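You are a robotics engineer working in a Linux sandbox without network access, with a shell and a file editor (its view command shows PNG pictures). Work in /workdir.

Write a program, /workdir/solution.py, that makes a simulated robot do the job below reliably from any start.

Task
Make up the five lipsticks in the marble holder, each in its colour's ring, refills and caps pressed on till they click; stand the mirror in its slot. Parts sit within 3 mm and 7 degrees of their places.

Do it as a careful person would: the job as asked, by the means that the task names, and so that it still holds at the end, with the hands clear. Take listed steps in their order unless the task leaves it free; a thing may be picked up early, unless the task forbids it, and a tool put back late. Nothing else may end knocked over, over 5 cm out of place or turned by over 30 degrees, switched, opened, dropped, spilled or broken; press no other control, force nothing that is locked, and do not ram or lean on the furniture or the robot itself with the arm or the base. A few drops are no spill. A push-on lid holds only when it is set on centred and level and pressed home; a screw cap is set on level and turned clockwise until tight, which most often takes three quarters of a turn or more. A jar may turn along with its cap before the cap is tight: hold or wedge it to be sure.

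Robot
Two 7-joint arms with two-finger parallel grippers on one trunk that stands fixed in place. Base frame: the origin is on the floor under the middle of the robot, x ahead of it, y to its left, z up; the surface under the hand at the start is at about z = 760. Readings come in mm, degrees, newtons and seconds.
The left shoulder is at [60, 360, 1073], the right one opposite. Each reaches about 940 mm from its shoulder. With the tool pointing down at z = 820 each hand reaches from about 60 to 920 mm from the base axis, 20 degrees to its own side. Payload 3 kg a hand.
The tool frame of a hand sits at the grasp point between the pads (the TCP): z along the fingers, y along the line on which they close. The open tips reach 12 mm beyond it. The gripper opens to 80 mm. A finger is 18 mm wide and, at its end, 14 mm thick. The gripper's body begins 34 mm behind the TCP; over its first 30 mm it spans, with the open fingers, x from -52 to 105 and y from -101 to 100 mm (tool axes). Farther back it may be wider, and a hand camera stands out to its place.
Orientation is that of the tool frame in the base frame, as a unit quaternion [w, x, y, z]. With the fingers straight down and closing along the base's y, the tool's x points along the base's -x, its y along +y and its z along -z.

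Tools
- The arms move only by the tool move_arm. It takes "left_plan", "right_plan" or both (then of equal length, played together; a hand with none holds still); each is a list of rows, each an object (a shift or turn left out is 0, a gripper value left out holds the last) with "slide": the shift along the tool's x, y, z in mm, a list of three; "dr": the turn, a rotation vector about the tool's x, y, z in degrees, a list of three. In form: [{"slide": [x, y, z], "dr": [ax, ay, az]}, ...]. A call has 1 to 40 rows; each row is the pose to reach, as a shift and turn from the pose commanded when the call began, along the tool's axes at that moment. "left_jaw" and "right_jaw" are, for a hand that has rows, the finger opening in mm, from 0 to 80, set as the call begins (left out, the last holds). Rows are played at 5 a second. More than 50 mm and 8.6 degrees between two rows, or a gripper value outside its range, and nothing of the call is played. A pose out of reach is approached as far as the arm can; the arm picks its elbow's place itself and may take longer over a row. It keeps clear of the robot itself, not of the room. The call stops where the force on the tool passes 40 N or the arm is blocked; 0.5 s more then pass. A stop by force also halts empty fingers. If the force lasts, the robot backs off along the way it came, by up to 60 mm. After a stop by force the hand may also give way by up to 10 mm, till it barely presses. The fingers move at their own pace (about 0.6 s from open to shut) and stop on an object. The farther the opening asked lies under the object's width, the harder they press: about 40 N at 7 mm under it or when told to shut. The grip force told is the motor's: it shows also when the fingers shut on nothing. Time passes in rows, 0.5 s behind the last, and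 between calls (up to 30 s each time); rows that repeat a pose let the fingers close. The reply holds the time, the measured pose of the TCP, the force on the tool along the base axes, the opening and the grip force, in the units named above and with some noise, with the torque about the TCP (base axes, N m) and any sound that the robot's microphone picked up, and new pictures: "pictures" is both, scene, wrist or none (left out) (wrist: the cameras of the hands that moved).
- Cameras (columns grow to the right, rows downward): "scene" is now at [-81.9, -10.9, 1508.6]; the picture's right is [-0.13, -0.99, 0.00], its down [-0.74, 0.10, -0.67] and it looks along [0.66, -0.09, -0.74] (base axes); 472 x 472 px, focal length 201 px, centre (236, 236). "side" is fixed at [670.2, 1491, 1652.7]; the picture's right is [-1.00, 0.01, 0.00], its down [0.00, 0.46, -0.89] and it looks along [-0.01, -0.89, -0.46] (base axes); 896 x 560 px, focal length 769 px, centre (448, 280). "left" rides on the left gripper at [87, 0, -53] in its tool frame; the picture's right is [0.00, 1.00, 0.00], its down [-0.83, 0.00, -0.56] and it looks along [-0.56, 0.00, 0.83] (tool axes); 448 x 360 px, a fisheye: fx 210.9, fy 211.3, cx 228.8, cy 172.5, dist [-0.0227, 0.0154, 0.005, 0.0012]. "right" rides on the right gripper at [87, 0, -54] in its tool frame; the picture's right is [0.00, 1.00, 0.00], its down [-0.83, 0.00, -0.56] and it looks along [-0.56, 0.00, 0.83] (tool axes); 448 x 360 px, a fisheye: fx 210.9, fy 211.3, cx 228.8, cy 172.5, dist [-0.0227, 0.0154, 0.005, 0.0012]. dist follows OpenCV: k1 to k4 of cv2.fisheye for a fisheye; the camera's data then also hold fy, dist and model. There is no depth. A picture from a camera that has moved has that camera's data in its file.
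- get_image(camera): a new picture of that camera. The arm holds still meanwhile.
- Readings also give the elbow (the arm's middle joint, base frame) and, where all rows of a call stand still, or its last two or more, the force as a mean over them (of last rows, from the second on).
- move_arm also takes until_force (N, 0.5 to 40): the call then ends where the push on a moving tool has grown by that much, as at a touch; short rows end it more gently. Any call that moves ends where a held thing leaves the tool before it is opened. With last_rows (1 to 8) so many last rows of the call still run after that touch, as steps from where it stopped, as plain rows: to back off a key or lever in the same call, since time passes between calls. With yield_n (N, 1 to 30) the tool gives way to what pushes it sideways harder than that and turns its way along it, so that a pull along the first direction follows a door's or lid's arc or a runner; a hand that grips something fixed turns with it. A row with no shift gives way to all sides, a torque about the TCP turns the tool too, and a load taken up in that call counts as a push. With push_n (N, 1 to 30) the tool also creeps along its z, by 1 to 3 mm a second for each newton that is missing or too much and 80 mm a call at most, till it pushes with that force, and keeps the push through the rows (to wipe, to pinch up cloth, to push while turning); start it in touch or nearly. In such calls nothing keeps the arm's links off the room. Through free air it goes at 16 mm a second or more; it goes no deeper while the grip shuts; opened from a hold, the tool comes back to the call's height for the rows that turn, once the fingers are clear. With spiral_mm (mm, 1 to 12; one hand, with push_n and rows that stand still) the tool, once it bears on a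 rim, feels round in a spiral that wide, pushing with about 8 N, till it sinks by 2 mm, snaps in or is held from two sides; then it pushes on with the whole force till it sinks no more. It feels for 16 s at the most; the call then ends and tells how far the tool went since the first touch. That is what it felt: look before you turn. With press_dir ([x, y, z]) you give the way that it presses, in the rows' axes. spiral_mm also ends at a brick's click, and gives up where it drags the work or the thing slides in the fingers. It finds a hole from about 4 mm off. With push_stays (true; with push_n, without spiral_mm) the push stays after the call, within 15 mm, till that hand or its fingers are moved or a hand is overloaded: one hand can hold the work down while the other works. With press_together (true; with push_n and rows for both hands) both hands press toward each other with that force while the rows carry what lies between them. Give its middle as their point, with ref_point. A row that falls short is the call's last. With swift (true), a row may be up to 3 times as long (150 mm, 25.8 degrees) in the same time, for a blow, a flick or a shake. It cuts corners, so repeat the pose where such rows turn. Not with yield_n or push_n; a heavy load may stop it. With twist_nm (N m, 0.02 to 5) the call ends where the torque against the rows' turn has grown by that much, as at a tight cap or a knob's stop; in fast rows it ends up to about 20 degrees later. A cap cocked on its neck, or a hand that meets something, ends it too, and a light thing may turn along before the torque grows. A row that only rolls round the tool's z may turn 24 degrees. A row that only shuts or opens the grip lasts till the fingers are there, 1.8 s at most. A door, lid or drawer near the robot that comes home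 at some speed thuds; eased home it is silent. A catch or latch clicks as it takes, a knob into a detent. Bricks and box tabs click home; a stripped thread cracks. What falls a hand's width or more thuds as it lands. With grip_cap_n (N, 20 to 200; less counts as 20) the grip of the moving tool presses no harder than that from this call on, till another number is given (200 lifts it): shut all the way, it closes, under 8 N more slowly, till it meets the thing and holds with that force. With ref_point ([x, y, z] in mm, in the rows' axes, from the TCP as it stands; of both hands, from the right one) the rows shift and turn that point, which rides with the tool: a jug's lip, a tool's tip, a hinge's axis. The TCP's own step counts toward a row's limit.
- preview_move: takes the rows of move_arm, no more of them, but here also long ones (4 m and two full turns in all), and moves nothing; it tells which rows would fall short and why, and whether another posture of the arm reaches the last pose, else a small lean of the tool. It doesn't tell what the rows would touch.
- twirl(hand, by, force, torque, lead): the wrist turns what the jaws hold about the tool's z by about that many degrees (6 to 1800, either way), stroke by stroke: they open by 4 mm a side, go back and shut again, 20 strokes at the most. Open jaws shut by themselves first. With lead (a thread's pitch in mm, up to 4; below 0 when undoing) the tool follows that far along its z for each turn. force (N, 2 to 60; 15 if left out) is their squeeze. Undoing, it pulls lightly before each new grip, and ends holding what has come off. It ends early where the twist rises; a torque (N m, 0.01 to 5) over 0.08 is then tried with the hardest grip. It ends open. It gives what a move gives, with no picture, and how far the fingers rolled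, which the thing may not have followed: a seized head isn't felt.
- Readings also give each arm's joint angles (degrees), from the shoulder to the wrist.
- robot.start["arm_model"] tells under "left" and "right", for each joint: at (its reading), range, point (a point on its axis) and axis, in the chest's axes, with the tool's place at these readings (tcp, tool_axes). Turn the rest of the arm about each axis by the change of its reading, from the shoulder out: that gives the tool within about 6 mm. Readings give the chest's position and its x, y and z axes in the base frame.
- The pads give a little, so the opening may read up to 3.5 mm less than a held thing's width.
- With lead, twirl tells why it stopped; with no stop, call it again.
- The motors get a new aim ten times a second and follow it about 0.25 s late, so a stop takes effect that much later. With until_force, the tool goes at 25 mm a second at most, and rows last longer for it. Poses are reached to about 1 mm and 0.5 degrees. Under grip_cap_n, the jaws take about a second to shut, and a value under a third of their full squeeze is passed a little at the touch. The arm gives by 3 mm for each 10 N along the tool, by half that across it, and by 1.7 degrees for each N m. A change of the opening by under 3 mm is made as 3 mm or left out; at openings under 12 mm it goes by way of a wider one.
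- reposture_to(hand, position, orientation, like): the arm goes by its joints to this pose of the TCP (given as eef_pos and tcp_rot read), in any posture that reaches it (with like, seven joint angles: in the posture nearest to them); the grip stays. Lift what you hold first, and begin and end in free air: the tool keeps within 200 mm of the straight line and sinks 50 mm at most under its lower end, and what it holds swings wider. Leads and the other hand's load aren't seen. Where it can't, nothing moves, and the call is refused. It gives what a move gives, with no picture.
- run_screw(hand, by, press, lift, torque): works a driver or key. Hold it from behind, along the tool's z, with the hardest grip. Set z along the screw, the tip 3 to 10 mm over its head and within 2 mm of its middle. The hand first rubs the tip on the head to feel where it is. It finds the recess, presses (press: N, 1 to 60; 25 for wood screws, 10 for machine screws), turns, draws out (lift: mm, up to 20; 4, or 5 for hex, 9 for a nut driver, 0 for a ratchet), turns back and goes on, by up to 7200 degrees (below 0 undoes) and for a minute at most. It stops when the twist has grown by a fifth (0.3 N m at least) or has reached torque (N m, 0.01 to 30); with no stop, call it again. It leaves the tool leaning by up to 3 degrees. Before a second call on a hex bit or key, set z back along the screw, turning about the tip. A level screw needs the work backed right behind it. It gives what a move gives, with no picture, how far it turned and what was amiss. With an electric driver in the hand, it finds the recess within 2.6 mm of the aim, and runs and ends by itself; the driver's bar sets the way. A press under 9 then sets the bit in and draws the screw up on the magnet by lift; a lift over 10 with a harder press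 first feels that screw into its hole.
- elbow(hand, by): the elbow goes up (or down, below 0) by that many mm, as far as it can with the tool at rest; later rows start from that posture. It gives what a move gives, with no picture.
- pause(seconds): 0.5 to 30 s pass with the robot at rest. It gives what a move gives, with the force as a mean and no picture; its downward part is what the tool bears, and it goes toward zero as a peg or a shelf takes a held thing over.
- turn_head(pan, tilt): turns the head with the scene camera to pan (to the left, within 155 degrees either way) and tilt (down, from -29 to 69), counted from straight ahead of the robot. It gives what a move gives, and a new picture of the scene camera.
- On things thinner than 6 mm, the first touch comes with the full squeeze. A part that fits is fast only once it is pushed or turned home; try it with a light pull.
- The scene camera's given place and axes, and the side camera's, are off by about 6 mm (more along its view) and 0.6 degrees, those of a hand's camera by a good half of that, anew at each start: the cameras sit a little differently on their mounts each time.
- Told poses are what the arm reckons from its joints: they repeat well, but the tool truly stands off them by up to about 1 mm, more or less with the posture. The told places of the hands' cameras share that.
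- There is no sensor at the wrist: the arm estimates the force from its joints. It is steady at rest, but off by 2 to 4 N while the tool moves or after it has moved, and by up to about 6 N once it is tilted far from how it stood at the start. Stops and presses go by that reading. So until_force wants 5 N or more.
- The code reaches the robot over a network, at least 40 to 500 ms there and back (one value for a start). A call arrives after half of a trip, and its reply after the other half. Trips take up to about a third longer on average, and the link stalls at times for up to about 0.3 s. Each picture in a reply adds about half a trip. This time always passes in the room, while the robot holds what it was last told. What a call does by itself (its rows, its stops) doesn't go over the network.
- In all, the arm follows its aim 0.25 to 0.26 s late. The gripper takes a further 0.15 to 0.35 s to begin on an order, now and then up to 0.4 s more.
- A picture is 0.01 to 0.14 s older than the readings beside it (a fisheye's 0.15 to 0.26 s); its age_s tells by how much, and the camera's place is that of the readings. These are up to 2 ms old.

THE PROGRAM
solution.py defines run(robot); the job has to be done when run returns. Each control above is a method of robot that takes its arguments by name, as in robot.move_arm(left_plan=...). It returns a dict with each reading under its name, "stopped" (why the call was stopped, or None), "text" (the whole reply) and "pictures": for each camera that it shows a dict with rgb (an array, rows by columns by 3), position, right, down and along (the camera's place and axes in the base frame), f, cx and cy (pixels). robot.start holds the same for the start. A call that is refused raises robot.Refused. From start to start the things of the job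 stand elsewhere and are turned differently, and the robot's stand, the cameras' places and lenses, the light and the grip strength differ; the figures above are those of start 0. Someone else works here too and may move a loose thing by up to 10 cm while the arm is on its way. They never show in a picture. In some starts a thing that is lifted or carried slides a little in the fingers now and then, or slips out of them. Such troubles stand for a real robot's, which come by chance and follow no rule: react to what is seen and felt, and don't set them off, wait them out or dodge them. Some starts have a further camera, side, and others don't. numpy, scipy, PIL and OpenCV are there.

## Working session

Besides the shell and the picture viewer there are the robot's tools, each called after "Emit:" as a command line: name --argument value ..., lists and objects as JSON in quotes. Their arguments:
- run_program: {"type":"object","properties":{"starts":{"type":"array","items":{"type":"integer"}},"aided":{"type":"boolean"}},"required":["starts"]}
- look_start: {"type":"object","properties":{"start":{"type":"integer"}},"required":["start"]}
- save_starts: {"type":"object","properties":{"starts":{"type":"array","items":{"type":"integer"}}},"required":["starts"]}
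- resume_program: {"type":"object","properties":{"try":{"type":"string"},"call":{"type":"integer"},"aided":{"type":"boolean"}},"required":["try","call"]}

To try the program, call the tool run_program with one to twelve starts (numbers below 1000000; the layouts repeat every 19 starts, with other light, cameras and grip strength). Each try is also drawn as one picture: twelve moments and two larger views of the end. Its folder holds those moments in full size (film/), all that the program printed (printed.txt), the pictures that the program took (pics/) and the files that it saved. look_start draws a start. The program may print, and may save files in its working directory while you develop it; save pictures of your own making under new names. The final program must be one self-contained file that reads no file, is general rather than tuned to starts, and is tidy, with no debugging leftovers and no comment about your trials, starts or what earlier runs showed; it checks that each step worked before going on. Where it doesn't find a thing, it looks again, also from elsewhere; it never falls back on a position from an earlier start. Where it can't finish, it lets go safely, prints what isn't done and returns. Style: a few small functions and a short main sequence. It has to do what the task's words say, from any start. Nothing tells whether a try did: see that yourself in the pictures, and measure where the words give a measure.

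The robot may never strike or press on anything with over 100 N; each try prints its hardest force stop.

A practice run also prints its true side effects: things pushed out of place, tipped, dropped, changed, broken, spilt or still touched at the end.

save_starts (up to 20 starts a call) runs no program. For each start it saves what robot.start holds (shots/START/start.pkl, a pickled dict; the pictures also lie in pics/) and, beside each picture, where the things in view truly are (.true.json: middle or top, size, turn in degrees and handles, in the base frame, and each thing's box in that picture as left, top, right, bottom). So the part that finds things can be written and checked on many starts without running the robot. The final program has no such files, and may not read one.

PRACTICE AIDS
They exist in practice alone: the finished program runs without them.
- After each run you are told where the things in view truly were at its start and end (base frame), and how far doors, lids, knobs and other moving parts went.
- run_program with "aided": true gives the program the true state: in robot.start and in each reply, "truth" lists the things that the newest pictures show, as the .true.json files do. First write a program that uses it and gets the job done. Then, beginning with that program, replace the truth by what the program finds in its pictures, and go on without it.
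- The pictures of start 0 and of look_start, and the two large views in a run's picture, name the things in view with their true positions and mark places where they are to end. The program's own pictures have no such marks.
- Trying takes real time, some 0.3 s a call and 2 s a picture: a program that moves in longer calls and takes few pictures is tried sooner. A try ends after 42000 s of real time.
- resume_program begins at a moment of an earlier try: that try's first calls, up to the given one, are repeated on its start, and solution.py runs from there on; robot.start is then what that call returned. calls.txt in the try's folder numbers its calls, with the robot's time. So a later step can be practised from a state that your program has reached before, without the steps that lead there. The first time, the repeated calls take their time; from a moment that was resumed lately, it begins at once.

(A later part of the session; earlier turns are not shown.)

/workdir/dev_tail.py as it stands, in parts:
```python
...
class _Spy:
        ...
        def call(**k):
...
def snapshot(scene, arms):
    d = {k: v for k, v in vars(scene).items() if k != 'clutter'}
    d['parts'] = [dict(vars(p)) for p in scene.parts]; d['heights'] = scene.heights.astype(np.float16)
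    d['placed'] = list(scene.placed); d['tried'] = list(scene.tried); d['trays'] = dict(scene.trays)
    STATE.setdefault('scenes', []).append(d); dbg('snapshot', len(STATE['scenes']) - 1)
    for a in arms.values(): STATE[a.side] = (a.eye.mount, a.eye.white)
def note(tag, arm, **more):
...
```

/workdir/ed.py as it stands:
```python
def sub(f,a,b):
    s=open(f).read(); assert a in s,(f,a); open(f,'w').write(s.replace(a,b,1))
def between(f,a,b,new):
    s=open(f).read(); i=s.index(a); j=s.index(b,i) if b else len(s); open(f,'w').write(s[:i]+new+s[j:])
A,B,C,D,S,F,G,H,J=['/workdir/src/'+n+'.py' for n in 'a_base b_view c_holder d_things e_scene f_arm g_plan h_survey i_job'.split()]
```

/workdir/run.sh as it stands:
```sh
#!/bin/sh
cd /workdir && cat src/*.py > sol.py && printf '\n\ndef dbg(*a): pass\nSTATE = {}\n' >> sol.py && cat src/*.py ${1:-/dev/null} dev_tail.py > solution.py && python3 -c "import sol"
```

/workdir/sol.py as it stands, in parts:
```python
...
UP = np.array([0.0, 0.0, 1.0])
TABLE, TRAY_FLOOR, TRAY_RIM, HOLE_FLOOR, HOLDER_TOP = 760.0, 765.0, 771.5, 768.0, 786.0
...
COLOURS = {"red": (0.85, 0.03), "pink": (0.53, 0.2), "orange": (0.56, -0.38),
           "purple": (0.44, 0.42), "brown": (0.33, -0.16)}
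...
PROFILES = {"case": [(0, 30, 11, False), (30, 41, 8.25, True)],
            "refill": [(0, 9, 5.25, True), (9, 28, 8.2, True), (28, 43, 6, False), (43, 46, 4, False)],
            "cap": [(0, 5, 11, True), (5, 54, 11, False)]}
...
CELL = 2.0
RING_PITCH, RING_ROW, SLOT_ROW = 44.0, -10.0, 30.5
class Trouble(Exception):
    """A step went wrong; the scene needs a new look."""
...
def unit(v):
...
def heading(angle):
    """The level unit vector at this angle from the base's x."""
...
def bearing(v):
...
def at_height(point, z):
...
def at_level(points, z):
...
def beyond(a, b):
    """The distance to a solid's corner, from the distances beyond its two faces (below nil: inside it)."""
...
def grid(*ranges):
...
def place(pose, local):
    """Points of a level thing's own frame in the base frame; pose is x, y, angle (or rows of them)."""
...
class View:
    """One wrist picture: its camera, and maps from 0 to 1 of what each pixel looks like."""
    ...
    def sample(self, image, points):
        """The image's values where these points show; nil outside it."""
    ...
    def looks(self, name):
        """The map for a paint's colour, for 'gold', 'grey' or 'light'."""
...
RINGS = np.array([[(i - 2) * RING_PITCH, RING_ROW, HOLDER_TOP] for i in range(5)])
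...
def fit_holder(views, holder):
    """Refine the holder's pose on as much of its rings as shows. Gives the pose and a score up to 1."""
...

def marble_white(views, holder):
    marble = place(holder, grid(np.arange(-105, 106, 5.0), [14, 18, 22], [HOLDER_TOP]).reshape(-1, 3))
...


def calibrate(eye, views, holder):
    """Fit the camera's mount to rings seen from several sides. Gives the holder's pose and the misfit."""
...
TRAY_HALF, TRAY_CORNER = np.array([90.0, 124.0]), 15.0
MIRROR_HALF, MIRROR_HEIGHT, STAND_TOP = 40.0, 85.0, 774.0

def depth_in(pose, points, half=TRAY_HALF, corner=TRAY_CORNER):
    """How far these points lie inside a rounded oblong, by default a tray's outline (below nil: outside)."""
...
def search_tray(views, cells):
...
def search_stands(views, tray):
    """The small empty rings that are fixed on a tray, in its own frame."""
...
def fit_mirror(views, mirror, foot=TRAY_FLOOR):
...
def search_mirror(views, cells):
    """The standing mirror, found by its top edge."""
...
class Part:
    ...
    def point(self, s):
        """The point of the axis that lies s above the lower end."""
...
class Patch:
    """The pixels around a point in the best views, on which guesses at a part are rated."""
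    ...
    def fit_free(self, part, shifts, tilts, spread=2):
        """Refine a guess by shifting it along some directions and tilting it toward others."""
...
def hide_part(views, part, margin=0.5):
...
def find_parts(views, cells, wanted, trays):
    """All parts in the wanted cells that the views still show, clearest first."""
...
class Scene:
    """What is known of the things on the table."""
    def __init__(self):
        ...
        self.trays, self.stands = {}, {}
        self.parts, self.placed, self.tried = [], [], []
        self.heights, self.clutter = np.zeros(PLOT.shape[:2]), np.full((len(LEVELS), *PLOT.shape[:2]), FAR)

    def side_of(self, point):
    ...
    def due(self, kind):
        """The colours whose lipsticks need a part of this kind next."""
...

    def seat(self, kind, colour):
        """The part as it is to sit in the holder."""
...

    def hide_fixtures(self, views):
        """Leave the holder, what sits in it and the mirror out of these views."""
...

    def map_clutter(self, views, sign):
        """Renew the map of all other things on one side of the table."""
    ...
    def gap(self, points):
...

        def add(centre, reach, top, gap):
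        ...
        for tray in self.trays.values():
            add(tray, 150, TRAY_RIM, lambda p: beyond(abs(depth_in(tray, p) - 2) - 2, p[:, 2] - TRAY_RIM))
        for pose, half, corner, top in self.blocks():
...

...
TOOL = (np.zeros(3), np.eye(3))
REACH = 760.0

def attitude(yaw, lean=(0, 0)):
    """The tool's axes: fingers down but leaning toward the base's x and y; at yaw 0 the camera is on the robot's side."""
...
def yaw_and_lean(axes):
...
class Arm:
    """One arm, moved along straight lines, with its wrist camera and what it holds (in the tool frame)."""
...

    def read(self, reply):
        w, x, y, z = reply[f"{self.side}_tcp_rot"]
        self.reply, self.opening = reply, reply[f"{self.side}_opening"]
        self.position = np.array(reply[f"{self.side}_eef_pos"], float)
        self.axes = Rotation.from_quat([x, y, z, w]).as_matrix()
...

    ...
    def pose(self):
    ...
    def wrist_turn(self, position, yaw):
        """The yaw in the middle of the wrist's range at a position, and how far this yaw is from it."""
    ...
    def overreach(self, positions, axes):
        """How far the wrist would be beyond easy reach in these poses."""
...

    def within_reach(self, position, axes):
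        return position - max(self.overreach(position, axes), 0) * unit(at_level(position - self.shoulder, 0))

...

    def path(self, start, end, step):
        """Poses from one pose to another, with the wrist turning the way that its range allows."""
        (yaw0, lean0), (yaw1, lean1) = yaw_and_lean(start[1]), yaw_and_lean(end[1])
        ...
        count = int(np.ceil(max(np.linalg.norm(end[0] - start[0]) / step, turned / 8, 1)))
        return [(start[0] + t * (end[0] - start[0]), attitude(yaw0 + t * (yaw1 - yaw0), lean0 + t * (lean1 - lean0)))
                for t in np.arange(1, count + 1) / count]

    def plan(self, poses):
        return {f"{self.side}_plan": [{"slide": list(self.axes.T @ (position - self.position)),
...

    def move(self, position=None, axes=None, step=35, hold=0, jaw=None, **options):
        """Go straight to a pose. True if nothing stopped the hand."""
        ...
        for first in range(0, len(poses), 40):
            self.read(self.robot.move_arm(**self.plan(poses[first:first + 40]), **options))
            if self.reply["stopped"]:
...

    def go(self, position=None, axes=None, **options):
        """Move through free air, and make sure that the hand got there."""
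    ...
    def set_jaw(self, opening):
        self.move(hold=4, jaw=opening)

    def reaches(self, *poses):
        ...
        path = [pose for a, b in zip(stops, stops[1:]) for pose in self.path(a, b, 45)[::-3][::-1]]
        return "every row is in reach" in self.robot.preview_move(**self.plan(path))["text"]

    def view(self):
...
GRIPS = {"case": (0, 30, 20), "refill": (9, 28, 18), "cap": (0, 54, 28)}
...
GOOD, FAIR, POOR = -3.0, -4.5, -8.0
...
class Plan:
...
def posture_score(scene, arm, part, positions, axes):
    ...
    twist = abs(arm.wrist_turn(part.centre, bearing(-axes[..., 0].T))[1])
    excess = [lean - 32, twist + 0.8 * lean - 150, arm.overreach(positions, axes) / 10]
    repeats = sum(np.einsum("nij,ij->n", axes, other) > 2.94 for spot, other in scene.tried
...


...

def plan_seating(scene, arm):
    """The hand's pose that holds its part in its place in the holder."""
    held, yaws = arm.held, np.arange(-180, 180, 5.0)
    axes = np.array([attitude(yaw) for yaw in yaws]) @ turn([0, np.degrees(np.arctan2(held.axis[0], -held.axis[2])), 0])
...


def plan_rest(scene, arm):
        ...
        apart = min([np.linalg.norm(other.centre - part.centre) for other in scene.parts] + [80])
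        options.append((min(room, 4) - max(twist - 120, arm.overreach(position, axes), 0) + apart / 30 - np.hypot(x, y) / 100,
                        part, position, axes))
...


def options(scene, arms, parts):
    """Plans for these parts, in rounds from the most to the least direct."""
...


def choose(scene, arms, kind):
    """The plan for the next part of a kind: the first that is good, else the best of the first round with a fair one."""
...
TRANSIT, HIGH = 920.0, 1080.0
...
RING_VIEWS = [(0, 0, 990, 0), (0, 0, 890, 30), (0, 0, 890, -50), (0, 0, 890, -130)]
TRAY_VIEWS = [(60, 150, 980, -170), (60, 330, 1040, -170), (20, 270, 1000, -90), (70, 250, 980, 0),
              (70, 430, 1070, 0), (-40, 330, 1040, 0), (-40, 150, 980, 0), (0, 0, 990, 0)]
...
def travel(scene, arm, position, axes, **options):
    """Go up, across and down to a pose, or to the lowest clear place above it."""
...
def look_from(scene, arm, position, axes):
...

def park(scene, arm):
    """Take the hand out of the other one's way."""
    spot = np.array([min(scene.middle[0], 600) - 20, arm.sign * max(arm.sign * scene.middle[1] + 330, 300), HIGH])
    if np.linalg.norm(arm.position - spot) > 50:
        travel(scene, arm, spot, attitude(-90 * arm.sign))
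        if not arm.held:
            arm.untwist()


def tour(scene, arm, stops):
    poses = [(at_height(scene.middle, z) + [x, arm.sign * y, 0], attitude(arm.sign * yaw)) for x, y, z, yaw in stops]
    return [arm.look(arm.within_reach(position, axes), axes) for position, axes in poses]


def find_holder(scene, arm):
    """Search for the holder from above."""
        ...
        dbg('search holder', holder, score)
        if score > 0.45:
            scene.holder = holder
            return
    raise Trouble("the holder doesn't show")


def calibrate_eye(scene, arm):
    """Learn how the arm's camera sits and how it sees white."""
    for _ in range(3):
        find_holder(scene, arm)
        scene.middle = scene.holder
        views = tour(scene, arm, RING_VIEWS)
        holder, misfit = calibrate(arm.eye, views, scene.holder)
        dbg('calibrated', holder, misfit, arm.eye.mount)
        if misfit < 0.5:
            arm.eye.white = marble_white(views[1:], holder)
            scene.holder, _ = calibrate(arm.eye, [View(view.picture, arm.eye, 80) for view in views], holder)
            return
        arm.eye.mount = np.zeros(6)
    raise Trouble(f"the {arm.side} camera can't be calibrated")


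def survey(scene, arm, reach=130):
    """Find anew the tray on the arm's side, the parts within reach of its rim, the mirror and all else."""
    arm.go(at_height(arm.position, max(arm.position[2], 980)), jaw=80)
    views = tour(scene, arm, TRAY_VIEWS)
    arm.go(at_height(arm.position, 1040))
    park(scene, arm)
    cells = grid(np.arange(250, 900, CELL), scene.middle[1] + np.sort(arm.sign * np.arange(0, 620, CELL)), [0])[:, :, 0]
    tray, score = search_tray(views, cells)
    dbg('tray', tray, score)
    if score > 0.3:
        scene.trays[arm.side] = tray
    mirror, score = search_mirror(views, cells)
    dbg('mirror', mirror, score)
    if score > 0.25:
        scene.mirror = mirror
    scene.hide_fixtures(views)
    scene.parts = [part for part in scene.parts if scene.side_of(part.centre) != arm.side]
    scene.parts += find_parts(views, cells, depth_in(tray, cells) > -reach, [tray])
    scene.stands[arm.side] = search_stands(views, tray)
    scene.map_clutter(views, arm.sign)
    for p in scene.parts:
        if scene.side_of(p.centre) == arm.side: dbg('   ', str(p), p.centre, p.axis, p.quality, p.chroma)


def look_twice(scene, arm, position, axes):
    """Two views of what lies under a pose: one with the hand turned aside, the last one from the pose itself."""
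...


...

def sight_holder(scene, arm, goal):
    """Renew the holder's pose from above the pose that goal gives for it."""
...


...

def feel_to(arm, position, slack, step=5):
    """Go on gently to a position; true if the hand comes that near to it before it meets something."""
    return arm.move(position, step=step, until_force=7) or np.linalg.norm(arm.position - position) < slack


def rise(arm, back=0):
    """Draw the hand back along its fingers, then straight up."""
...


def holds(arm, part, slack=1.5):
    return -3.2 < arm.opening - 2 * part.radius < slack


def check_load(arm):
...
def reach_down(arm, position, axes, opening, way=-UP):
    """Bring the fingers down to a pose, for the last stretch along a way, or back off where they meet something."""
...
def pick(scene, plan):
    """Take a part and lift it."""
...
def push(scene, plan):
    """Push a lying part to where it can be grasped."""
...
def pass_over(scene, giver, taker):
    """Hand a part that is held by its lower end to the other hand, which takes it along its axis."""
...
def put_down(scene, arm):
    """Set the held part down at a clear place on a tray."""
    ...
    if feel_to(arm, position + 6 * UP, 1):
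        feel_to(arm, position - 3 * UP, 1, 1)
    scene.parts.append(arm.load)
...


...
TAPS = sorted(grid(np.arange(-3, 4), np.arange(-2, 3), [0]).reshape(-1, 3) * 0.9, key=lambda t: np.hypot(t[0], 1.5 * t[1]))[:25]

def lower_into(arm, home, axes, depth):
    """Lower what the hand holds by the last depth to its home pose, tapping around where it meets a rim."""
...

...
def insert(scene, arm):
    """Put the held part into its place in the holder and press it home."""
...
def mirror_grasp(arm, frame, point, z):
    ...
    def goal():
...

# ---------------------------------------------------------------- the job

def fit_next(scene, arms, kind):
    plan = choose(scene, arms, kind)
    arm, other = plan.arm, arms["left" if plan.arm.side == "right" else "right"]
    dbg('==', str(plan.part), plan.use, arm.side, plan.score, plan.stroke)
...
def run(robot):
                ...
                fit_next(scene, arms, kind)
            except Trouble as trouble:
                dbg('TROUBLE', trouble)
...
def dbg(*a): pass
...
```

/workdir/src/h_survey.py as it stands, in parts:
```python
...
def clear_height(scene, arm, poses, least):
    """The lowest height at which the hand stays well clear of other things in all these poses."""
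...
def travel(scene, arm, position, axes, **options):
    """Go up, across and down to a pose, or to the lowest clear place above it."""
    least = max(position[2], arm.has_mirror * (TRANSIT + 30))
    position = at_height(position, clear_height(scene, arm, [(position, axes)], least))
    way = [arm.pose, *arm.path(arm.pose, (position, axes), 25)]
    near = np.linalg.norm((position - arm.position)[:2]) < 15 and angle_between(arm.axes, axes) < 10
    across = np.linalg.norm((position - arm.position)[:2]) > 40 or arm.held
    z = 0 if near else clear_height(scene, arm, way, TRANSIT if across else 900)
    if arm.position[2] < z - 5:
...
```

View /workdir/v/a.png

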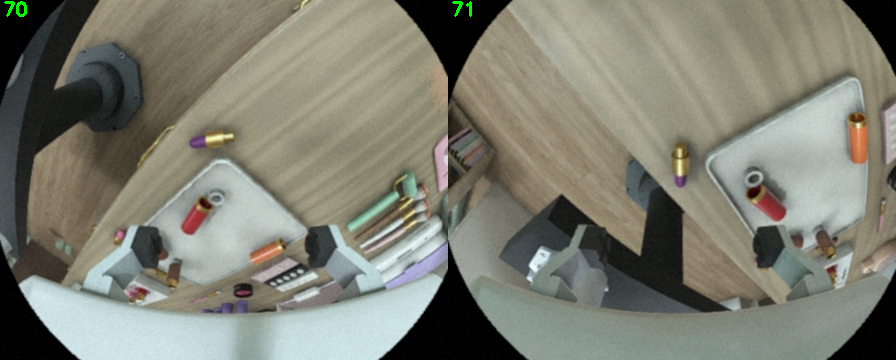

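```bash
cd /workdir && export OMP_NUM_THREADS=1 OPENBLAS_NUM_THREADS=1; cat > /tmp/e1.py <<'E'
import sys; sys.path.insert(0,'/workdir')
from ed import *
# ---- scene
sub(S,"""            add(tray, 150, TRAY_RIM, lambda p: beyond(abs(depth_in(tray, p) - 2) - 2, p[:, 2] - TRAY_RIM))""",
"""            add(tray, 154, TRAY_RIM, lambda p: beyond(np.maximum(-depth_in(tray, p, corner=0), depth_in(tray, p) - 4), p[:, 2] - TRAY_RIM))""")
sub(S,"""        self.parts, self.placed, self.tried = [], [], []
""","""        self.parts, self.tried, self.surveys = [], [], 0
        # Parts in the holder and those that clicked there, each as kind and colour.
        self.placed, self.clicked, self.mirror_placed = [], [], False
""")
sub(S,"""    def seat(self, kind, colour):""",'''    def unclicked(self, kind):
        """The colours whose lipsticks end in a part of this kind that isn't pressed home."""
        return [colour for name, colour in self.placed if name == kind != "case" and (kind, colour) not in self.clicked]

    def seat(self, kind, colour):''')
# ---- holder reading
sub(C,"""def marble_white(views, holder):""",'''def parts_in_ring(view, colour, ring):
    """How many parts of a lipstick stand in a ring, from the paint and gold on the side that faces the camera."""
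    facing = unit(at_level(view.origin - ring, 0))

    def share(name, radius, low, high):
        skin = grid([radius], [-3, 0, 3], np.arange(low, high, 1.0)).reshape(-1, 3)
        return view.sample(view.looks(name), place([*ring[:2], bearing(facing)], skin)).mean()
    if share(colour, 6, 829, 838) > 0.35:
        return 3 if share(colour, 9, 812, 824) > share("gold", 9, 812, 824) else 2
    return int(share("gold", 8, 800, 830) + share(colour, 11, 792, 801) > 0.4)


def marble_white(views, holder):''')
# ---- arm
sub(F,"REACH = 760.0","NEAREST, REACH = 255.0, 760.0  # how near to the shoulder and how far from it the wrist moves with ease")
sub(F,"""        self.reply, self.opening = reply, reply[f"{self.side}_opening"]
""","""        self.reply, self.angles = reply, reply[f"{self.side}_joint angles"]
        self.opening, self.grip = reply[f"{self.side}_opening"], reply[f"{self.side}_finger_force"]
""")
between(F,"    def within_reach(self","    def path(self",'''    def cramp(self, positions, axes):
        """How far the wrist would be too near to the shoulder in these poses, or on its way up from them."""
        x, y, z = (positions - 210 * axes[..., 2] - self.shoulder).T
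        return NEAREST - np.hypot(np.hypot(x, y) - 88, np.maximum(z, 0))

    def outward(self, position):
        return unit(at_level(position - self.shoulder, 0))

    def within_reach(self, position, axes):
        return position + (max(self.cramp(position, axes), 0) - max(self.overreach(position, axes), 0)) * self.outward(position)

    def lift_elbow(self):
        if abs(self.angles[2]) > 25 and self.angles[1] > 15:
            self.read(self.robot.elbow(hand=self.side, by=200))

    @property
    def twisted(self):
        return abs(self.angles[2]) > 40

    def reposture(self, position, axes):
        """Go by the joints to a pose high in free air, with the arm in its usual posture."""
        x, y, z, w = Rotation.from_matrix(axes).as_quat()
        swing, yaw = bearing(position - self.shoulder), sum(self.wrist_turn(position, yaw_and_lean(axes)[0]))
        with contextlib.suppress(self.robot.Refused):
            self.read(self.robot.reposture_to(hand=self.side, position=list(position), orientation=[w, x, y, z],
                                              like=[swing, -25, 0, 140, 0, 65, yaw - swing]))

''')
between(F,"        return [(start[0] + t * (end[0] - start[0]), attitude","    def plan(self",'''        poses = [(start[0] + t * (end[0] - start[0]), attitude(yaw0 + t * (yaw1 - yaw0), lean0 + t * (lean1 - lean0)))
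                 for t in np.arange(1, count + 1) / count]
        allowed = max(self.cramp(*start), self.cramp(*end), 0)
        return [(position + max(self.cramp(position, axes) - allowed, 0) * self.outward(position), axes) for position, axes in poses]

''')
sub(F,'"""Poses from one pose to another, with the wrist turning the way that its range allows."""','"""Poses from one pose to another that keep off the shoulder and turn the wrist the way that its range allows."""')
sub(F,"""        self.move(hold=4, jaw=opening)
""","""        if not self.move(hold=4, jaw=opening):
            self.move(hold=4, jaw=opening)

    def grips(self, least, most):
        return self.grip > 8 and least < self.opening < most
""")
# ---- plan
sub(G,"arm.overreach(positions, axes) / 10]","arm.overreach(positions, axes) / 10, arm.cramp(positions, axes) / 10]")
sub(G,"max(twist - 120, arm.overreach(position, axes), 0)","max(twist - 120, arm.overreach(position, axes), arm.cramp(position, axes) + 15, 0)")
E
python3 /tmp/e1.py; grep -n "q \[" runs/019_start15/log.txt | grep reposture | cut -c1-330 | head -5; grep -h "q \[" runs/019_start9/log.txt | grep reposture | cut -c1-130 | head -5; grep -h " r .*108[01]\.[0-9]\]" runs/019_start9/log.txt | cut -c1-130 | head -5
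```

```text
166:  #112 reposture_to t280.7 l 0 [409.2, 328.0, 1120.3] F [0.5, 2.2, -1.7] w 80.1 0.1 q [  6 -38   0 146   0  71 -84] {'hand': 'left', 'position': [np.float64(409.0), np.float64(328.0), np.float64(1120.3)], 'orientation': [0.001, 0.706, 0.708, -0.001], 'like': [np.float64(-5.238832757935414), 55.1, 0, 148.8, 0, 78.4, -51.0]}
  #22 reposture_to t54.5 l 0 [580.6, 300.2, 1120.4] F [0.1, 0.6, -0.8] w 80.0 0.1 q [ -3  -6   9 118   1  68 -84] {'hand': 'left',
  #127 reposture_to t322.9 r 0 [580.7, -387.6, 1119.5] F [1.5, 0.6, -1.7] w 80.0 0.0 q [ -9  -6   5 118   1  68 -94] {'hand': 'rig
  #360 reposture_to t913.7 l 0 [580.3, 300.4, 1120.0] F [1.2, 1.8, -1.2] w 32.0 0.0 q [ -2  -6   8 118   1  68 -84] {'hand': 'left
  #3  t5.1 r 1 [563.3, -265.7, 1080.6] F [2.1, 0.4, 0.7] w 80.0 0.1 q [  6  -6   5 125   1  62  10] 
  #82  t216.1 r 12 [582.4, -388.4, 1080.7] F [2.4, 1.0, -0.9] w 79.6 0.0 q [-13  -4  10 122   1  62 -94] 
  #126  t320.3 r 10 [580.5, -387.8, 1080.0] F [3.0, 1.5, 0.4] w 80.0 0.1 q [ -62   -9   57  123    9   63 -100] 
  #164  t419.8 r 12 [580.7, -388.3, 1081.7] F [2.1, 1.6, -1.2] w 80.0 0.0 q [  3  -5  -6 123  -1  62 -93] 
  #213  t542.0 r 10 [582.1, -388.0, 1081.3] F [0.1, 0.2, -1.2] w 32.0 0.1 q [-14  -5  10 122   1  62 -94] 
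```

```bash
cd /workdir && export OMP_NUM_THREADS=1 OPENBLAS_NUM_THREADS=1; cat > /tmp/e2.py <<'E'
import sys; sys.path.insert(0,'/workdir')
from ed import *
sub(F,"like=[swing, -25, 0, 140, 0, 65, yaw - swing]","like=[-self.sign * swing, -25, 0, 140, 0, 65, self.sign * (yaw - swing)]")
between(H,"def park(scene","def find_holder(",'''def park(scene, arm):
    """Take the hand out of the other one's way, and untwist the arm there."""
    spot = np.array([min(scene.middle[0], 600) - 20, arm.sign * max(arm.sign * scene.middle[1] + 330, 300), HIGH])
    if np.linalg.norm(arm.position - spot) > 50:
        travel(scene, arm, spot, attitude(-90 * arm.sign))
    if arm.twisted and not (arm.held or arm.has_mirror):
        arm.reposture(spot + 40 * UP, attitude(-90 * arm.sign))


def tour(scene, arm, stops):
    poses = [(at_height(scene.middle, z) + [x, arm.sign * y, 0], attitude(arm.sign * yaw)) for x, y, z, yaw in stops]
    return [arm.look(arm.within_reach(position, axes), axes) for position, axes in poses]


''')
sub(H,"        if score > 0.45:\n            scene.holder = holder\n            return\n    raise Trouble(\"the holder doesn't show\")","        if score > 0.5:\n            scene.holder = holder\n            return\n    raise Trouble(\"the holder doesn't show\")")
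between(H,"def calibrate_eye(scene","def look_twice(",'''def calibrate_eye(scene, arm):
    """Learn how the arm's camera sits and how it sees white."""
    arm.eye.mount = np.zeros(6)
    find_holder(scene, arm)
    scene.middle = scene.holder
    views = tour(scene, arm, RING_VIEWS)
    holder, misfit = calibrate(arm.eye, views, scene.holder)
    dbg('calibrated', holder, misfit, arm.eye.mount)
    if misfit > 0.5:
        raise Trouble(f"the {arm.side} camera can't be calibrated")
    arm.eye.white = marble_white(views[1:], holder)
    scene.holder, _ = calibrate(arm.eye, [View(view.picture, arm.eye, 80) for view in views], holder)


def survey(scene, arm, reach=130):
    """Find the tray on the arm's side, the parts within reach of its rim, the mirror and all else; each time from new places."""
    shift = np.random.default_rng(scene.surveys).uniform([-20, -25, 0, -12], [20, 0, 15, 12]) * (arm.side in scene.trays)
    scene.surveys += 1
    arm.go(at_height(arm.position, max(arm.position[2], 980)), jaw=80)
    views = tour(scene, arm, TRAY_VIEWS + shift)
    arm.go(at_height(arm.position, 1040))
    park(scene, arm)
    cells = grid(np.arange(250, 900, CELL), scene.middle[1] + np.sort(arm.sign * np.arange(0, 620, CELL)), [0])[:, :, 0]
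    tray, score = search_tray(views, cells)
    dbg('tray', tray, score)
    if score < 0.3:
        raise Trouble(f"the {arm.side} tray doesn't show")
    scene.trays[arm.side] = tray
    mirror, score = search_mirror(views, cells)
    dbg('mirror', mirror, score)
    if score > 0.25:
        scene.mirror = mirror
    scene.hide_fixtures(views)
    scene.parts = [part for part in scene.parts if scene.side_of(part.centre) != arm.side]
    scene.parts += find_parts(views, cells, depth_in(tray, cells) > -reach, [tray])
    scene.stands[arm.side] = search_stands(views, tray)
    scene.map_clutter(views, arm.sign)
    for p in scene.parts:
        if scene.side_of(p.centre) == arm.side: dbg('   ', str(p), p.centre, p.axis, p.quality, p.chroma)


''')
between(H,"def sight_holder(scene",None,'''def sight_holder(scene, arm, look):
    """Renew the holder's pose from the views that look takes, and search for it where they miss it. Gives the views."""
    for _ in range(3):
        views = look()
        for name in scene.placed:
            hide_part(views, scene.seat(*name), 1.5)
        holder, score = fit_holder(views, scene.holder)
        dbg('holder', holder, holder - scene.holder, score)
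        if score > 0.45:
            scene.holder = holder
            return views
        find_holder(scene, arm)
    raise Trouble("the holder doesn't show clearly")


def aim_at_holder(scene, arm, goal):
    """Bring the hand over the pose that goal gives for the holder, and give that pose as it is seen from there."""
    def look():
        position, axes = goal()
        return look_twice(scene, arm, at_height(position, TRANSIT), axes)
    sight_holder(scene, arm, look)
    return goal()


def read_holder(scene, arm):
    """The parts that stand in the holder, as kind and colour, from a view across its row."""
    def look():
        yaw = scene.holder[2] % 180 - 90
        return [look_from(scene, arm, at_height(scene.holder, TRANSIT) - 30 * heading(yaw), attitude(yaw))]
    view, = sight_holder(scene, arm, look)
    note('read', arm, holder=scene.holder, placed=list(scene.placed))
    return [(kind, colour) for colour, ring in zip(COLOURS, place(scene.holder, RINGS))
            for kind in list(PROFILES)[:parts_in_ring(view, colour, ring)]]


def sight_held(arm):
    """Renew the pose of the held part, which may have slid, from the hand's last picture."""
    part, view = arm.load, View(arm.reply["pictures"][arm.side], arm.eye, arm.opening)
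    patch = Patch([view], part.colour, part.centre, 0.9, least=0)
    found = patch.fit_free(part, np.array([part.axis, arm.axes[:, 1]]), np.zeros((0, 3)))
    free = patch.fit_free(found, np.eye(3), arm.axes.T[:1])
    dbg('held', arm.held.centre, arm.held.axis, 'slid', (found.centre - part.centre) @ arm.axes, found.quality, 'free', (free.centre - part.centre) @ arm.axes, (free.axis - part.axis) @ arm.axes, free.quality)
    note('held', arm)
    if found.quality < 0.25:
        raise Trouble(f"the {part} doesn't show in the fingers")
    arm.held.centre = arm.held.centre + ((found.centre - part.centre) @ part.axis) * arm.held.axis


def sight_mirror(scene, arm, mirror, foot):
    """The pose of the standing mirror from close views, or None where it isn't near this pose."""
    found, score = fit_mirror(look_twice(scene, arm, *mirror_grasp(arm, mirror, TRANSIT)), mirror, foot)
    dbg('mirror', found, found - mirror, score)
    note('mirror', arm, mirror=found)
    return found if score > 0.2 else None
''')
sub(G,"def options(scene, arms, parts):",'''def mirror_grasp(arm, mirror, z):
    yaw = min(mirror[2] + np.array([0, 180]), key=lambda yaw: abs(arm.wrist_turn(at_height(mirror, z), yaw)[1]))
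    return at_height(mirror, z), attitude(yaw)


def options(scene, arms, parts):''')
sub(G,'''def plan_seating(scene, arm):
    """The hand's pose that holds its part in its place in the holder."""
    held, yaws = arm.held, np.arange(-180, 180, 5.0)''','''def plan_seating(scene, arm, held):
    """The hand's pose that has a part, held like this, in its place in the holder."""
    yaws = np.arange(-180, 180, 5.0)''')
sub(S,"    def hide_fixtures(self",'''    def slot(self):
        """The mirror's pose in the holder."""
        return np.array([*place(self.holder, [[0, SLOT_ROW, 0]])[0, :2], self.holder[2]])

    def hide_fixtures(self''')
# ---- job
between(J,"def feel_to(arm","def rise(",'''def feel_to(arm, position, slack, step=5):
    """Go on gently to a position; true if the hand comes that near to it before it meets something twice."""
    return any(arm.move(position, step=step, until_force=7) or np.linalg.norm(arm.position - position) < slack for _ in range(2))


''')
sub(J,"    return -3.2 < arm.opening - 2 * part.radius < slack","    return arm.grips(2 * part.radius - 3.2, 2 * part.radius + slack)")
between(J,"def lower_into(",None,'''def lower_into(arm, home, axes, depth, slack=4.5):
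    """Lower what the hand holds by the last depth to its home pose, tapping around where it meets a rim."""
    for z in (20, 13, 6):
        arm.go(home + (depth + z) * UP, axes, step=10)
    for tap in TAPS[1:]:
        arm.move(at_height(arm.position, home[2] - 5), step=1.5, until_force=7)
        dbg('tap', (arm.position - home) @ axes * [1, 1, -1], arm.force, arm.opening)
        if not arm.clicked and (not arm.grips(2.5, 80) or arm.position[2] < home[2] - 4):
            break
        if arm.clicked or arm.position[2] < home[2] + slack:
            return
        aside = at_level(home + axes @ tap - arm.position, 0)
        arm.shift(6 * UP, 3)
        arm.shift(aside)
    arm.shift((depth + 20) * UP, 6)
    raise Trouble("it doesn't go in")


def press(arm):
    """Press down in steps until a click is heard, the force gets large or the fingers slide."""
    start, pressed = arm.position[2], 0
    while not arm.clicked and arm.force[2] < 30 and arm.position[2] > start - 4 and pressed < 20:
        arm.shift(-2.5 * UP, 1.5, hold=2)
        pressed += 2.5
    dbg('pressed', pressed, arm.position[2] - start, arm.force, arm.clicked)
    arm.shift(max(pressed - start + arm.position[2], 0) * UP, 4)


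def press_from_above(arm, seat):
    """Press a cap home by its top, or a refill by its sleeve's shoulder, with the fingertips."""
    top, opening = (28, 13.5) if seat.kind == "refill" else (seat.length, 0)
    arm.shift((seat.point(top)[2] + 18 - arm.position[2]) * UP, 6)
    arm.set_jaw(opening)
    arm.shift(-10 * UP, 1.5, until_force=7)
    press(arm)


def press_home(scene, arm, seat):
    """Press the part that the hand holds in its place till it clicks, let go of it and see that it stays."""
    if seat.kind != "case":
        press(arm)
    arm.set_jaw(arm.opening + 9)
    arm.held = None
    if seat.kind != "case" and not arm.clicked:
        press_from_above(arm, seat)
    name = seat.kind, seat.colour
    scene.clicked += [name] * arm.clicked
    scene.placed += [name] * (name not in scene.placed)
    rise(arm)
    dbg('seated', str(seat), arm.clicked)
    if name not in read_holder(scene, arm):
        raise Trouble(f"the {seat} doesn't show in the holder")


def insert(scene, arm):
    """Put the held part into its place in the holder."""
    held = arm.held
    arm.lift_elbow()
    aim_at_holder(scene, arm, lambda: plan_seating(scene, arm, held))
    check_load(arm)
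    sight_held(arm)
    arm.clicked = False
    lower_into(arm, *plan_seating(scene, arm, held), {"case": 18, "refill": 10, "cap": 48}[held.kind])
    press_home(scene, arm, scene.seat(held.kind, held.colour))


def press_again(scene, arms, kind, colour):
    """Take hold of a part that stands in its place without having clicked, and press it home."""
    arm = free_arm(scene, arms, scene.seat(kind, colour).centre)
    held = Part(kind, colour, (GRIPS[kind][2] + 12 - PROFILES[kind][-1][1] / 2) * UP, -UP)
    reach_down(arm, *aim_at_holder(scene, arm, lambda: plan_seating(scene, arm, held)), 2 * held.radius + 9)
    arm.clicked = False
    arm.set_jaw(0)
    press_home(scene, arm, scene.seat(kind, colour))
    if not arm.clicked:
        raise Trouble(f"the {held} doesn't click")


def take_mirror(scene, arm):
    mirror = sight_mirror(scene, arm, scene.mirror, TRAY_FLOOR)
    if mirror is None:
        raise Trouble("the mirror isn't where it was")
    reach_down(arm, *mirror_grasp(arm, mirror, TRAY_FLOOR + MIRROR_GRIP), 20)
    arm.set_jaw(0)
    if not arm.grips(2.5, 7):
        arm.set_jaw(20)
        raise Trouble("the fingers missed the mirror")
    scene.mirror, arm.has_mirror = mirror, True
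    arm.shift(25 * UP, 4)


def set_mirror(arm, home, axes):
    """Lower the mirror into a slot and let go of it."""
    arm.clicked = False
    lower_into(arm, home, axes, 18, 13)
    arm.set_jaw(16)
    arm.has_mirror = False
    rise(arm)


# ---------------------------------------------------------------- the job

def free_arm(scene, arms, point):
    """The arm on a point's side, with the other one out of its way."""
    for arm in arms.values():
        if arm.side != scene.side_of(point) or arm.twisted:
            park(scene, arm)
    return arms[scene.side_of(point)]


def get_ready(scene, arms):
    """Calibrate both cameras and find everything."""
    for arm in arms.values():
        arm.go(at_height(arm.position, HIGH))
        arm.go(np.array([480, 330 * arm.sign, HIGH]), attitude(0))
    for arm in arms.values():
        calibrate_eye(scene, arm)
        survey(scene, arm)


def fit_next(scene, arms, kind):
    """Bring one part of a kind into the holder, or to where it is easier to take."""
    plan = choose(scene, arms, kind)
    dbg('==', str(plan.part), plan.use, plan.arm.side, plan.score, plan.stroke)
    snapshot(scene, arms)
    if plan.score < POOR:
        raise Trouble(f"there is no room for the fingers at the {plan.part}")
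    arm = free_arm(scene, arms, plan.part.centre)
    if plan.use == "pushed":
        return push(scene, plan)
    pick(scene, plan)
    if plan.use == "moved":
        put_down(scene, arm)
    elif plan.use == "passed":
        taker = arms["left" if arm.side == "right" else "right"]
        pass_over(scene, arm, taker)
        insert(scene, taker)
    else:
        insert(scene, arm)


def fit_all(scene, arms, kind):
    """Fit the parts of one kind that are still to go in."""
    for _ in range(MOVES):
        if scene.due(kind):
            fit_next(scene, arms, kind)
    for colour in scene.unclicked(kind):
        press_again(scene, arms, kind, colour)


def stand_mirror(scene, arms):
    if scene.mirror is None:
        raise Trouble("the mirror doesn't show")
    dbg('== mirror')
    snapshot(scene, arms)
    arm = free_arm(scene, arms, scene.mirror)
    take_mirror(scene, arm)
    set_mirror(arm, *aim_at_holder(scene, arm, lambda: mirror_grasp(arm, scene.slot(), HOLE_FLOOR + MIRROR_GRIP)))
    mirror = sight_mirror(scene, arm, scene.slot(), HOLE_FLOOR)
    if mirror is None or np.linalg.norm((mirror - scene.slot())[:2]) > 5:
        raise Trouble("the mirror doesn't show in its slot")
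    scene.mirror_placed = True


def clear_hands(scene, arms):
    """Set down what the hands hold and take them out of the way."""
    for arm in sorted(arms.values(), key=lambda arm: bool(arm.held or arm.has_mirror)):
        rise(arm)
        if arm.position[2] < TRANSIT - 10:
            arm.shift(80 * arm.outward(arm.position) + 40 * UP, 10)
            arm.reposture(at_height(arm.position, HIGH), attitude(-90 * arm.sign))
        if arm.held and holds(arm, arm.held, 40):
            put_down(scene, arm)
        if arm.has_mirror and arm.grips(2.5, 7):
            position, axes = mirror_grasp(arm, scene.mirror, TRAY_FLOOR + MIRROR_GRIP)
            travel(scene, arm, at_height(position, TRANSIT), axes)
            set_mirror(arm, position, axes)
        arm.held, arm.has_mirror = None, False
        park(scene, arm)


def recover(scene, arms, reach):
    """Empty both hands and look at everything anew."""
    clear_hands(scene, arms)
    seen = []
    for arm in arms.values():
        seen += read_holder(scene, arm)
        scene.placed = list(dict.fromkeys(scene.placed + seen))
        park(scene, arm)
    scene.placed = [name for name in scene.placed if name in seen]
    scene.clicked = [name for name in scene.clicked if name in seen]
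    for arm in arms.values():
        survey(scene, arm, reach)


def persist(step, scene, arms, *details):
    """Do a step of the job; after each trouble look at everything anew, farther around, and go on with it."""
    for attempt in range(ATTEMPTS):
        try:
            if attempt and step not in (get_ready, clear_hands):
                recover(scene, arms, min(160 + 40 * attempt, 320))
            step(scene, arms, *details)
            return True
        except (Trouble, arms["left"].robot.Refused) as trouble:
            dbg('TROUBLE', trouble)
            print(f"Trouble: {trouble}.")
    return False


def report(scene):
    undone = [f"the {colour} {kind} isn't in" for kind in PROFILES for colour in COLOURS if (kind, colour) not in scene.placed]
    undone += [f"the {colour} {kind} didn't click" for kind in PROFILES for colour in scene.unclicked(kind)]
    undone += ["the mirror isn't in its slot"] * (not scene.mirror_placed)
    print("Not done: " + "; ".join(undone) + "." if undone else "The five lipsticks are made up and the mirror stands in its slot.")


def run(robot):
    scene, arms = Scene(), {side: Arm(robot, side) for side in ("left", "right")}
    if persist(get_ready, scene, arms):
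        for kind in PROFILES:
            persist(fit_all, scene, arms, kind)
        persist(stand_mirror, scene, arms)
        persist(clear_hands, scene, arms)
    report(scene)
''')
sub(J,"# ---------------------------------------------------------------- the job\n","# ---------------------------------------------------------------- the job\n\nATTEMPTS, MOVES = 10, 20  # for each step of the job, and for each attempt at a kind of part\n\n")
sub(D,"MIRROR_HALF, MIRROR_HEIGHT, STAND_TOP = 40.0, 85.0, 774.0","MIRROR_HALF, MIRROR_HEIGHT, MIRROR_GRIP, STAND_TOP = 40.0, 85.0, 77.0, 774.0")
E
python3 /tmp/e2.py && ./run.sh && python3 -m pyflakes sol.py 2>/dev/null | head
```

```text
(no output)
```

```bash
cd /workdir && export OMP_NUM_THREADS=1 OPENBLAS_NUM_THREADS=1; cat > /tmp/e3.py <<'E'
import sys; sys.path.insert(0,'/workdir')
from ed import *
between(J,"    seen = []\n    for arm in arms.values():","    for arm in arms.values():\n        survey(scene, arm, reach)",'''    known = [(kind, colour) for top, colour in scene.clicked for kind in ("case", top)]
    for arm in arms.values():
        known += read_holder(scene, arm)
        park(scene, arm)
    scene.placed = list(dict.fromkeys(known))
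''')
sub(J,"""        except (Trouble, arms["left"].robot.Refused) as trouble:""","        except Trouble as trouble:")
sub(J,"        feel_to(arm, position - 3 * UP, 1, 1)","        arm.move(position - 3 * UP, step=1, until_force=7)")
sub(F,"    def read(self, reply):",'''    def call(self, control, **arguments):
        try:
            return getattr(self.robot, control)(**arguments)
        except self.robot.Refused as refusal:
            raise Trouble(f"{control} was refused: {refusal}") from refusal

    def read(self, reply):''')
sub(F,'self.robot.elbow(hand=self.side, by=200)','self.call("elbow", hand=self.side, by=200)')
sub(F,'''        with contextlib.suppress(self.robot.Refused):
            self.read(self.robot.reposture_to(hand=self.side, position=list(position), orientation=[w, x, y, z],
                                              like=[-self.sign * swing, -25, 0, 140, 0, 65, self.sign * (yaw - swing)]))''','''        with contextlib.suppress(Trouble):
            self.read(self.call("reposture_to", hand=self.side, position=list(position), orientation=[w, x, y, z],
                                like=[-self.sign * swing, -25, 0, 140, 0, 65, self.sign * (yaw - swing)]))''')
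sub(F,'self.robot.move_arm(**self.plan(poses[first:first + 40]), **options)','self.call("move_arm", **self.plan(poses[first:first + 40]), **options)')
sub(F,'self.robot.preview_move(**self.plan(path))','self.call("preview_move", **self.plan(path))')
sub(H,"    z = 0 if near else clear_height(scene, arm, way, TRANSIT if across else 900)","    z = 0 if near else clear_height(scene, arm, way, TRANSIT if across else 900) + 30 * arm.has_mirror")
sub(H,"""    least = max(position[2], arm.has_mirror * (TRANSIT + 30))
    position = at_height(position, clear_height(scene, arm, [(position, axes)], least))""","""    position = at_height(position, clear_height(scene, arm, [(position, axes)], position[2]) + 30 * arm.has_mirror)""")
sub(H,"> 40 or arm.held","> 40 or arm.held or arm.has_mirror")
sub('/workdir/dev_tail.py',"d['placed'] = list(scene.placed);","d['placed'] = list(scene.placed); d['clicked'] = list(scene.clicked); d['stands'] = dict(scene.stands);")
E
python3 /tmp/e3.py && ./run.sh && sed -n '/^def travel/,/^def look_from/p' src/h_survey.py; cat t_stuck.py | head -30
```

```text
def travel(scene, arm, position, axes, **options):
    """Go up, across and down to a pose, or to the lowest clear place above it."""
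    position = at_height(position, clear_height(scene, arm, [(position, axes)], position[2]) + 30 * arm.has_mirror)
    way = [arm.pose, *arm.path(arm.pose, (position, axes), 25)]
    near = np.linalg.norm((position - arm.position)[:2]) < 15 and angle_between(arm.axes, axes) < 10
    across = np.linalg.norm((position - arm.position)[:2]) > 40 or arm.held or arm.has_mirror
    z = 0 if near else clear_height(scene, arm, way, TRANSIT if across else 900) + 30 * arm.has_mirror
    if arm.position[2] < z - 5:
        arm.go(at_height(arm.position, z))
    if position[2] < z - 5:
        arm.go(at_height(position, z), axes)
    arm.go(position, axes, **options)


def look_from(scene, arm, position, axes):
# collects the parts that have no fair grasp, each with its scene
from t_plan import *
def one(s):
    sc=load(s); out=[]
    for kind in PROFILES:
        while sc.due(kind):
            P=[p for c,p in sc.identify(kind).items() if c in sc.due(kind)]; best=None
            for use in('taken','moved'):
                for p in P:
                    g=plan_grasp(sc,ARMS[sc.side_of(p.centre)],p,use if use=='moved' else 'in' if p.axis[2]>.9 else 'passed')
                    if best is None or g.score>best.score: best=g
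                    if best.score>FAIR: break
                if best.score>FAIR: break
            p=best.part
            if best.score<FAIR: out.append((s,sc.parts.index(p),copy.deepcopy(sc.parts),list(sc.placed),best.score))
            sc.parts.remove(p); sc.placed.append((kind,p.colour))
    return out
def stuck():
    for s,i,parts,placed,score in pickle.load(open('data/stuck.pkl','rb')):
        sc=load(s); sc.parts,sc.placed=parts,placed
        yield s,sc,parts[i],score
def draw(sc,p,title,k=1.0,R=150):
    cells=at_height(p.centre,0)+grid(np.arange(R,-R,-1/k),np.arange(R,-R,-1/k),[0])[:,:,0]
    idx=np.round((cells[...,:2]-PLOT[0,0,:2])/VOXEL).astype(int); h=sc.heights[idx[...,0].clip(0,PLOT.shape[0]-1),idx[...,1].clip(0,PLOT.shape[1]-1)]
    im=np.full(cells.shape,235,np.uint8); m=h>0
    im[m]=cv2.applyColorMap((np.clip(h/120,0,1)*255).astype(np.uint8),cv2.COLORMAP_TURBO)[...,::-1][m]
    for t in sc.trays.values(): im[abs(depth_in(t,cells)-2)<2]=90
    for pose,half,corner,top in sc.blocks(): im[depth_in(pose,cells,half,corner)>0]=(150,150,150) if top<800 else 0
    for pose,half,corner,top in sc.blocks():
        if top>800: im[depth_in(pose,cells,half,corner)>0]=0
```

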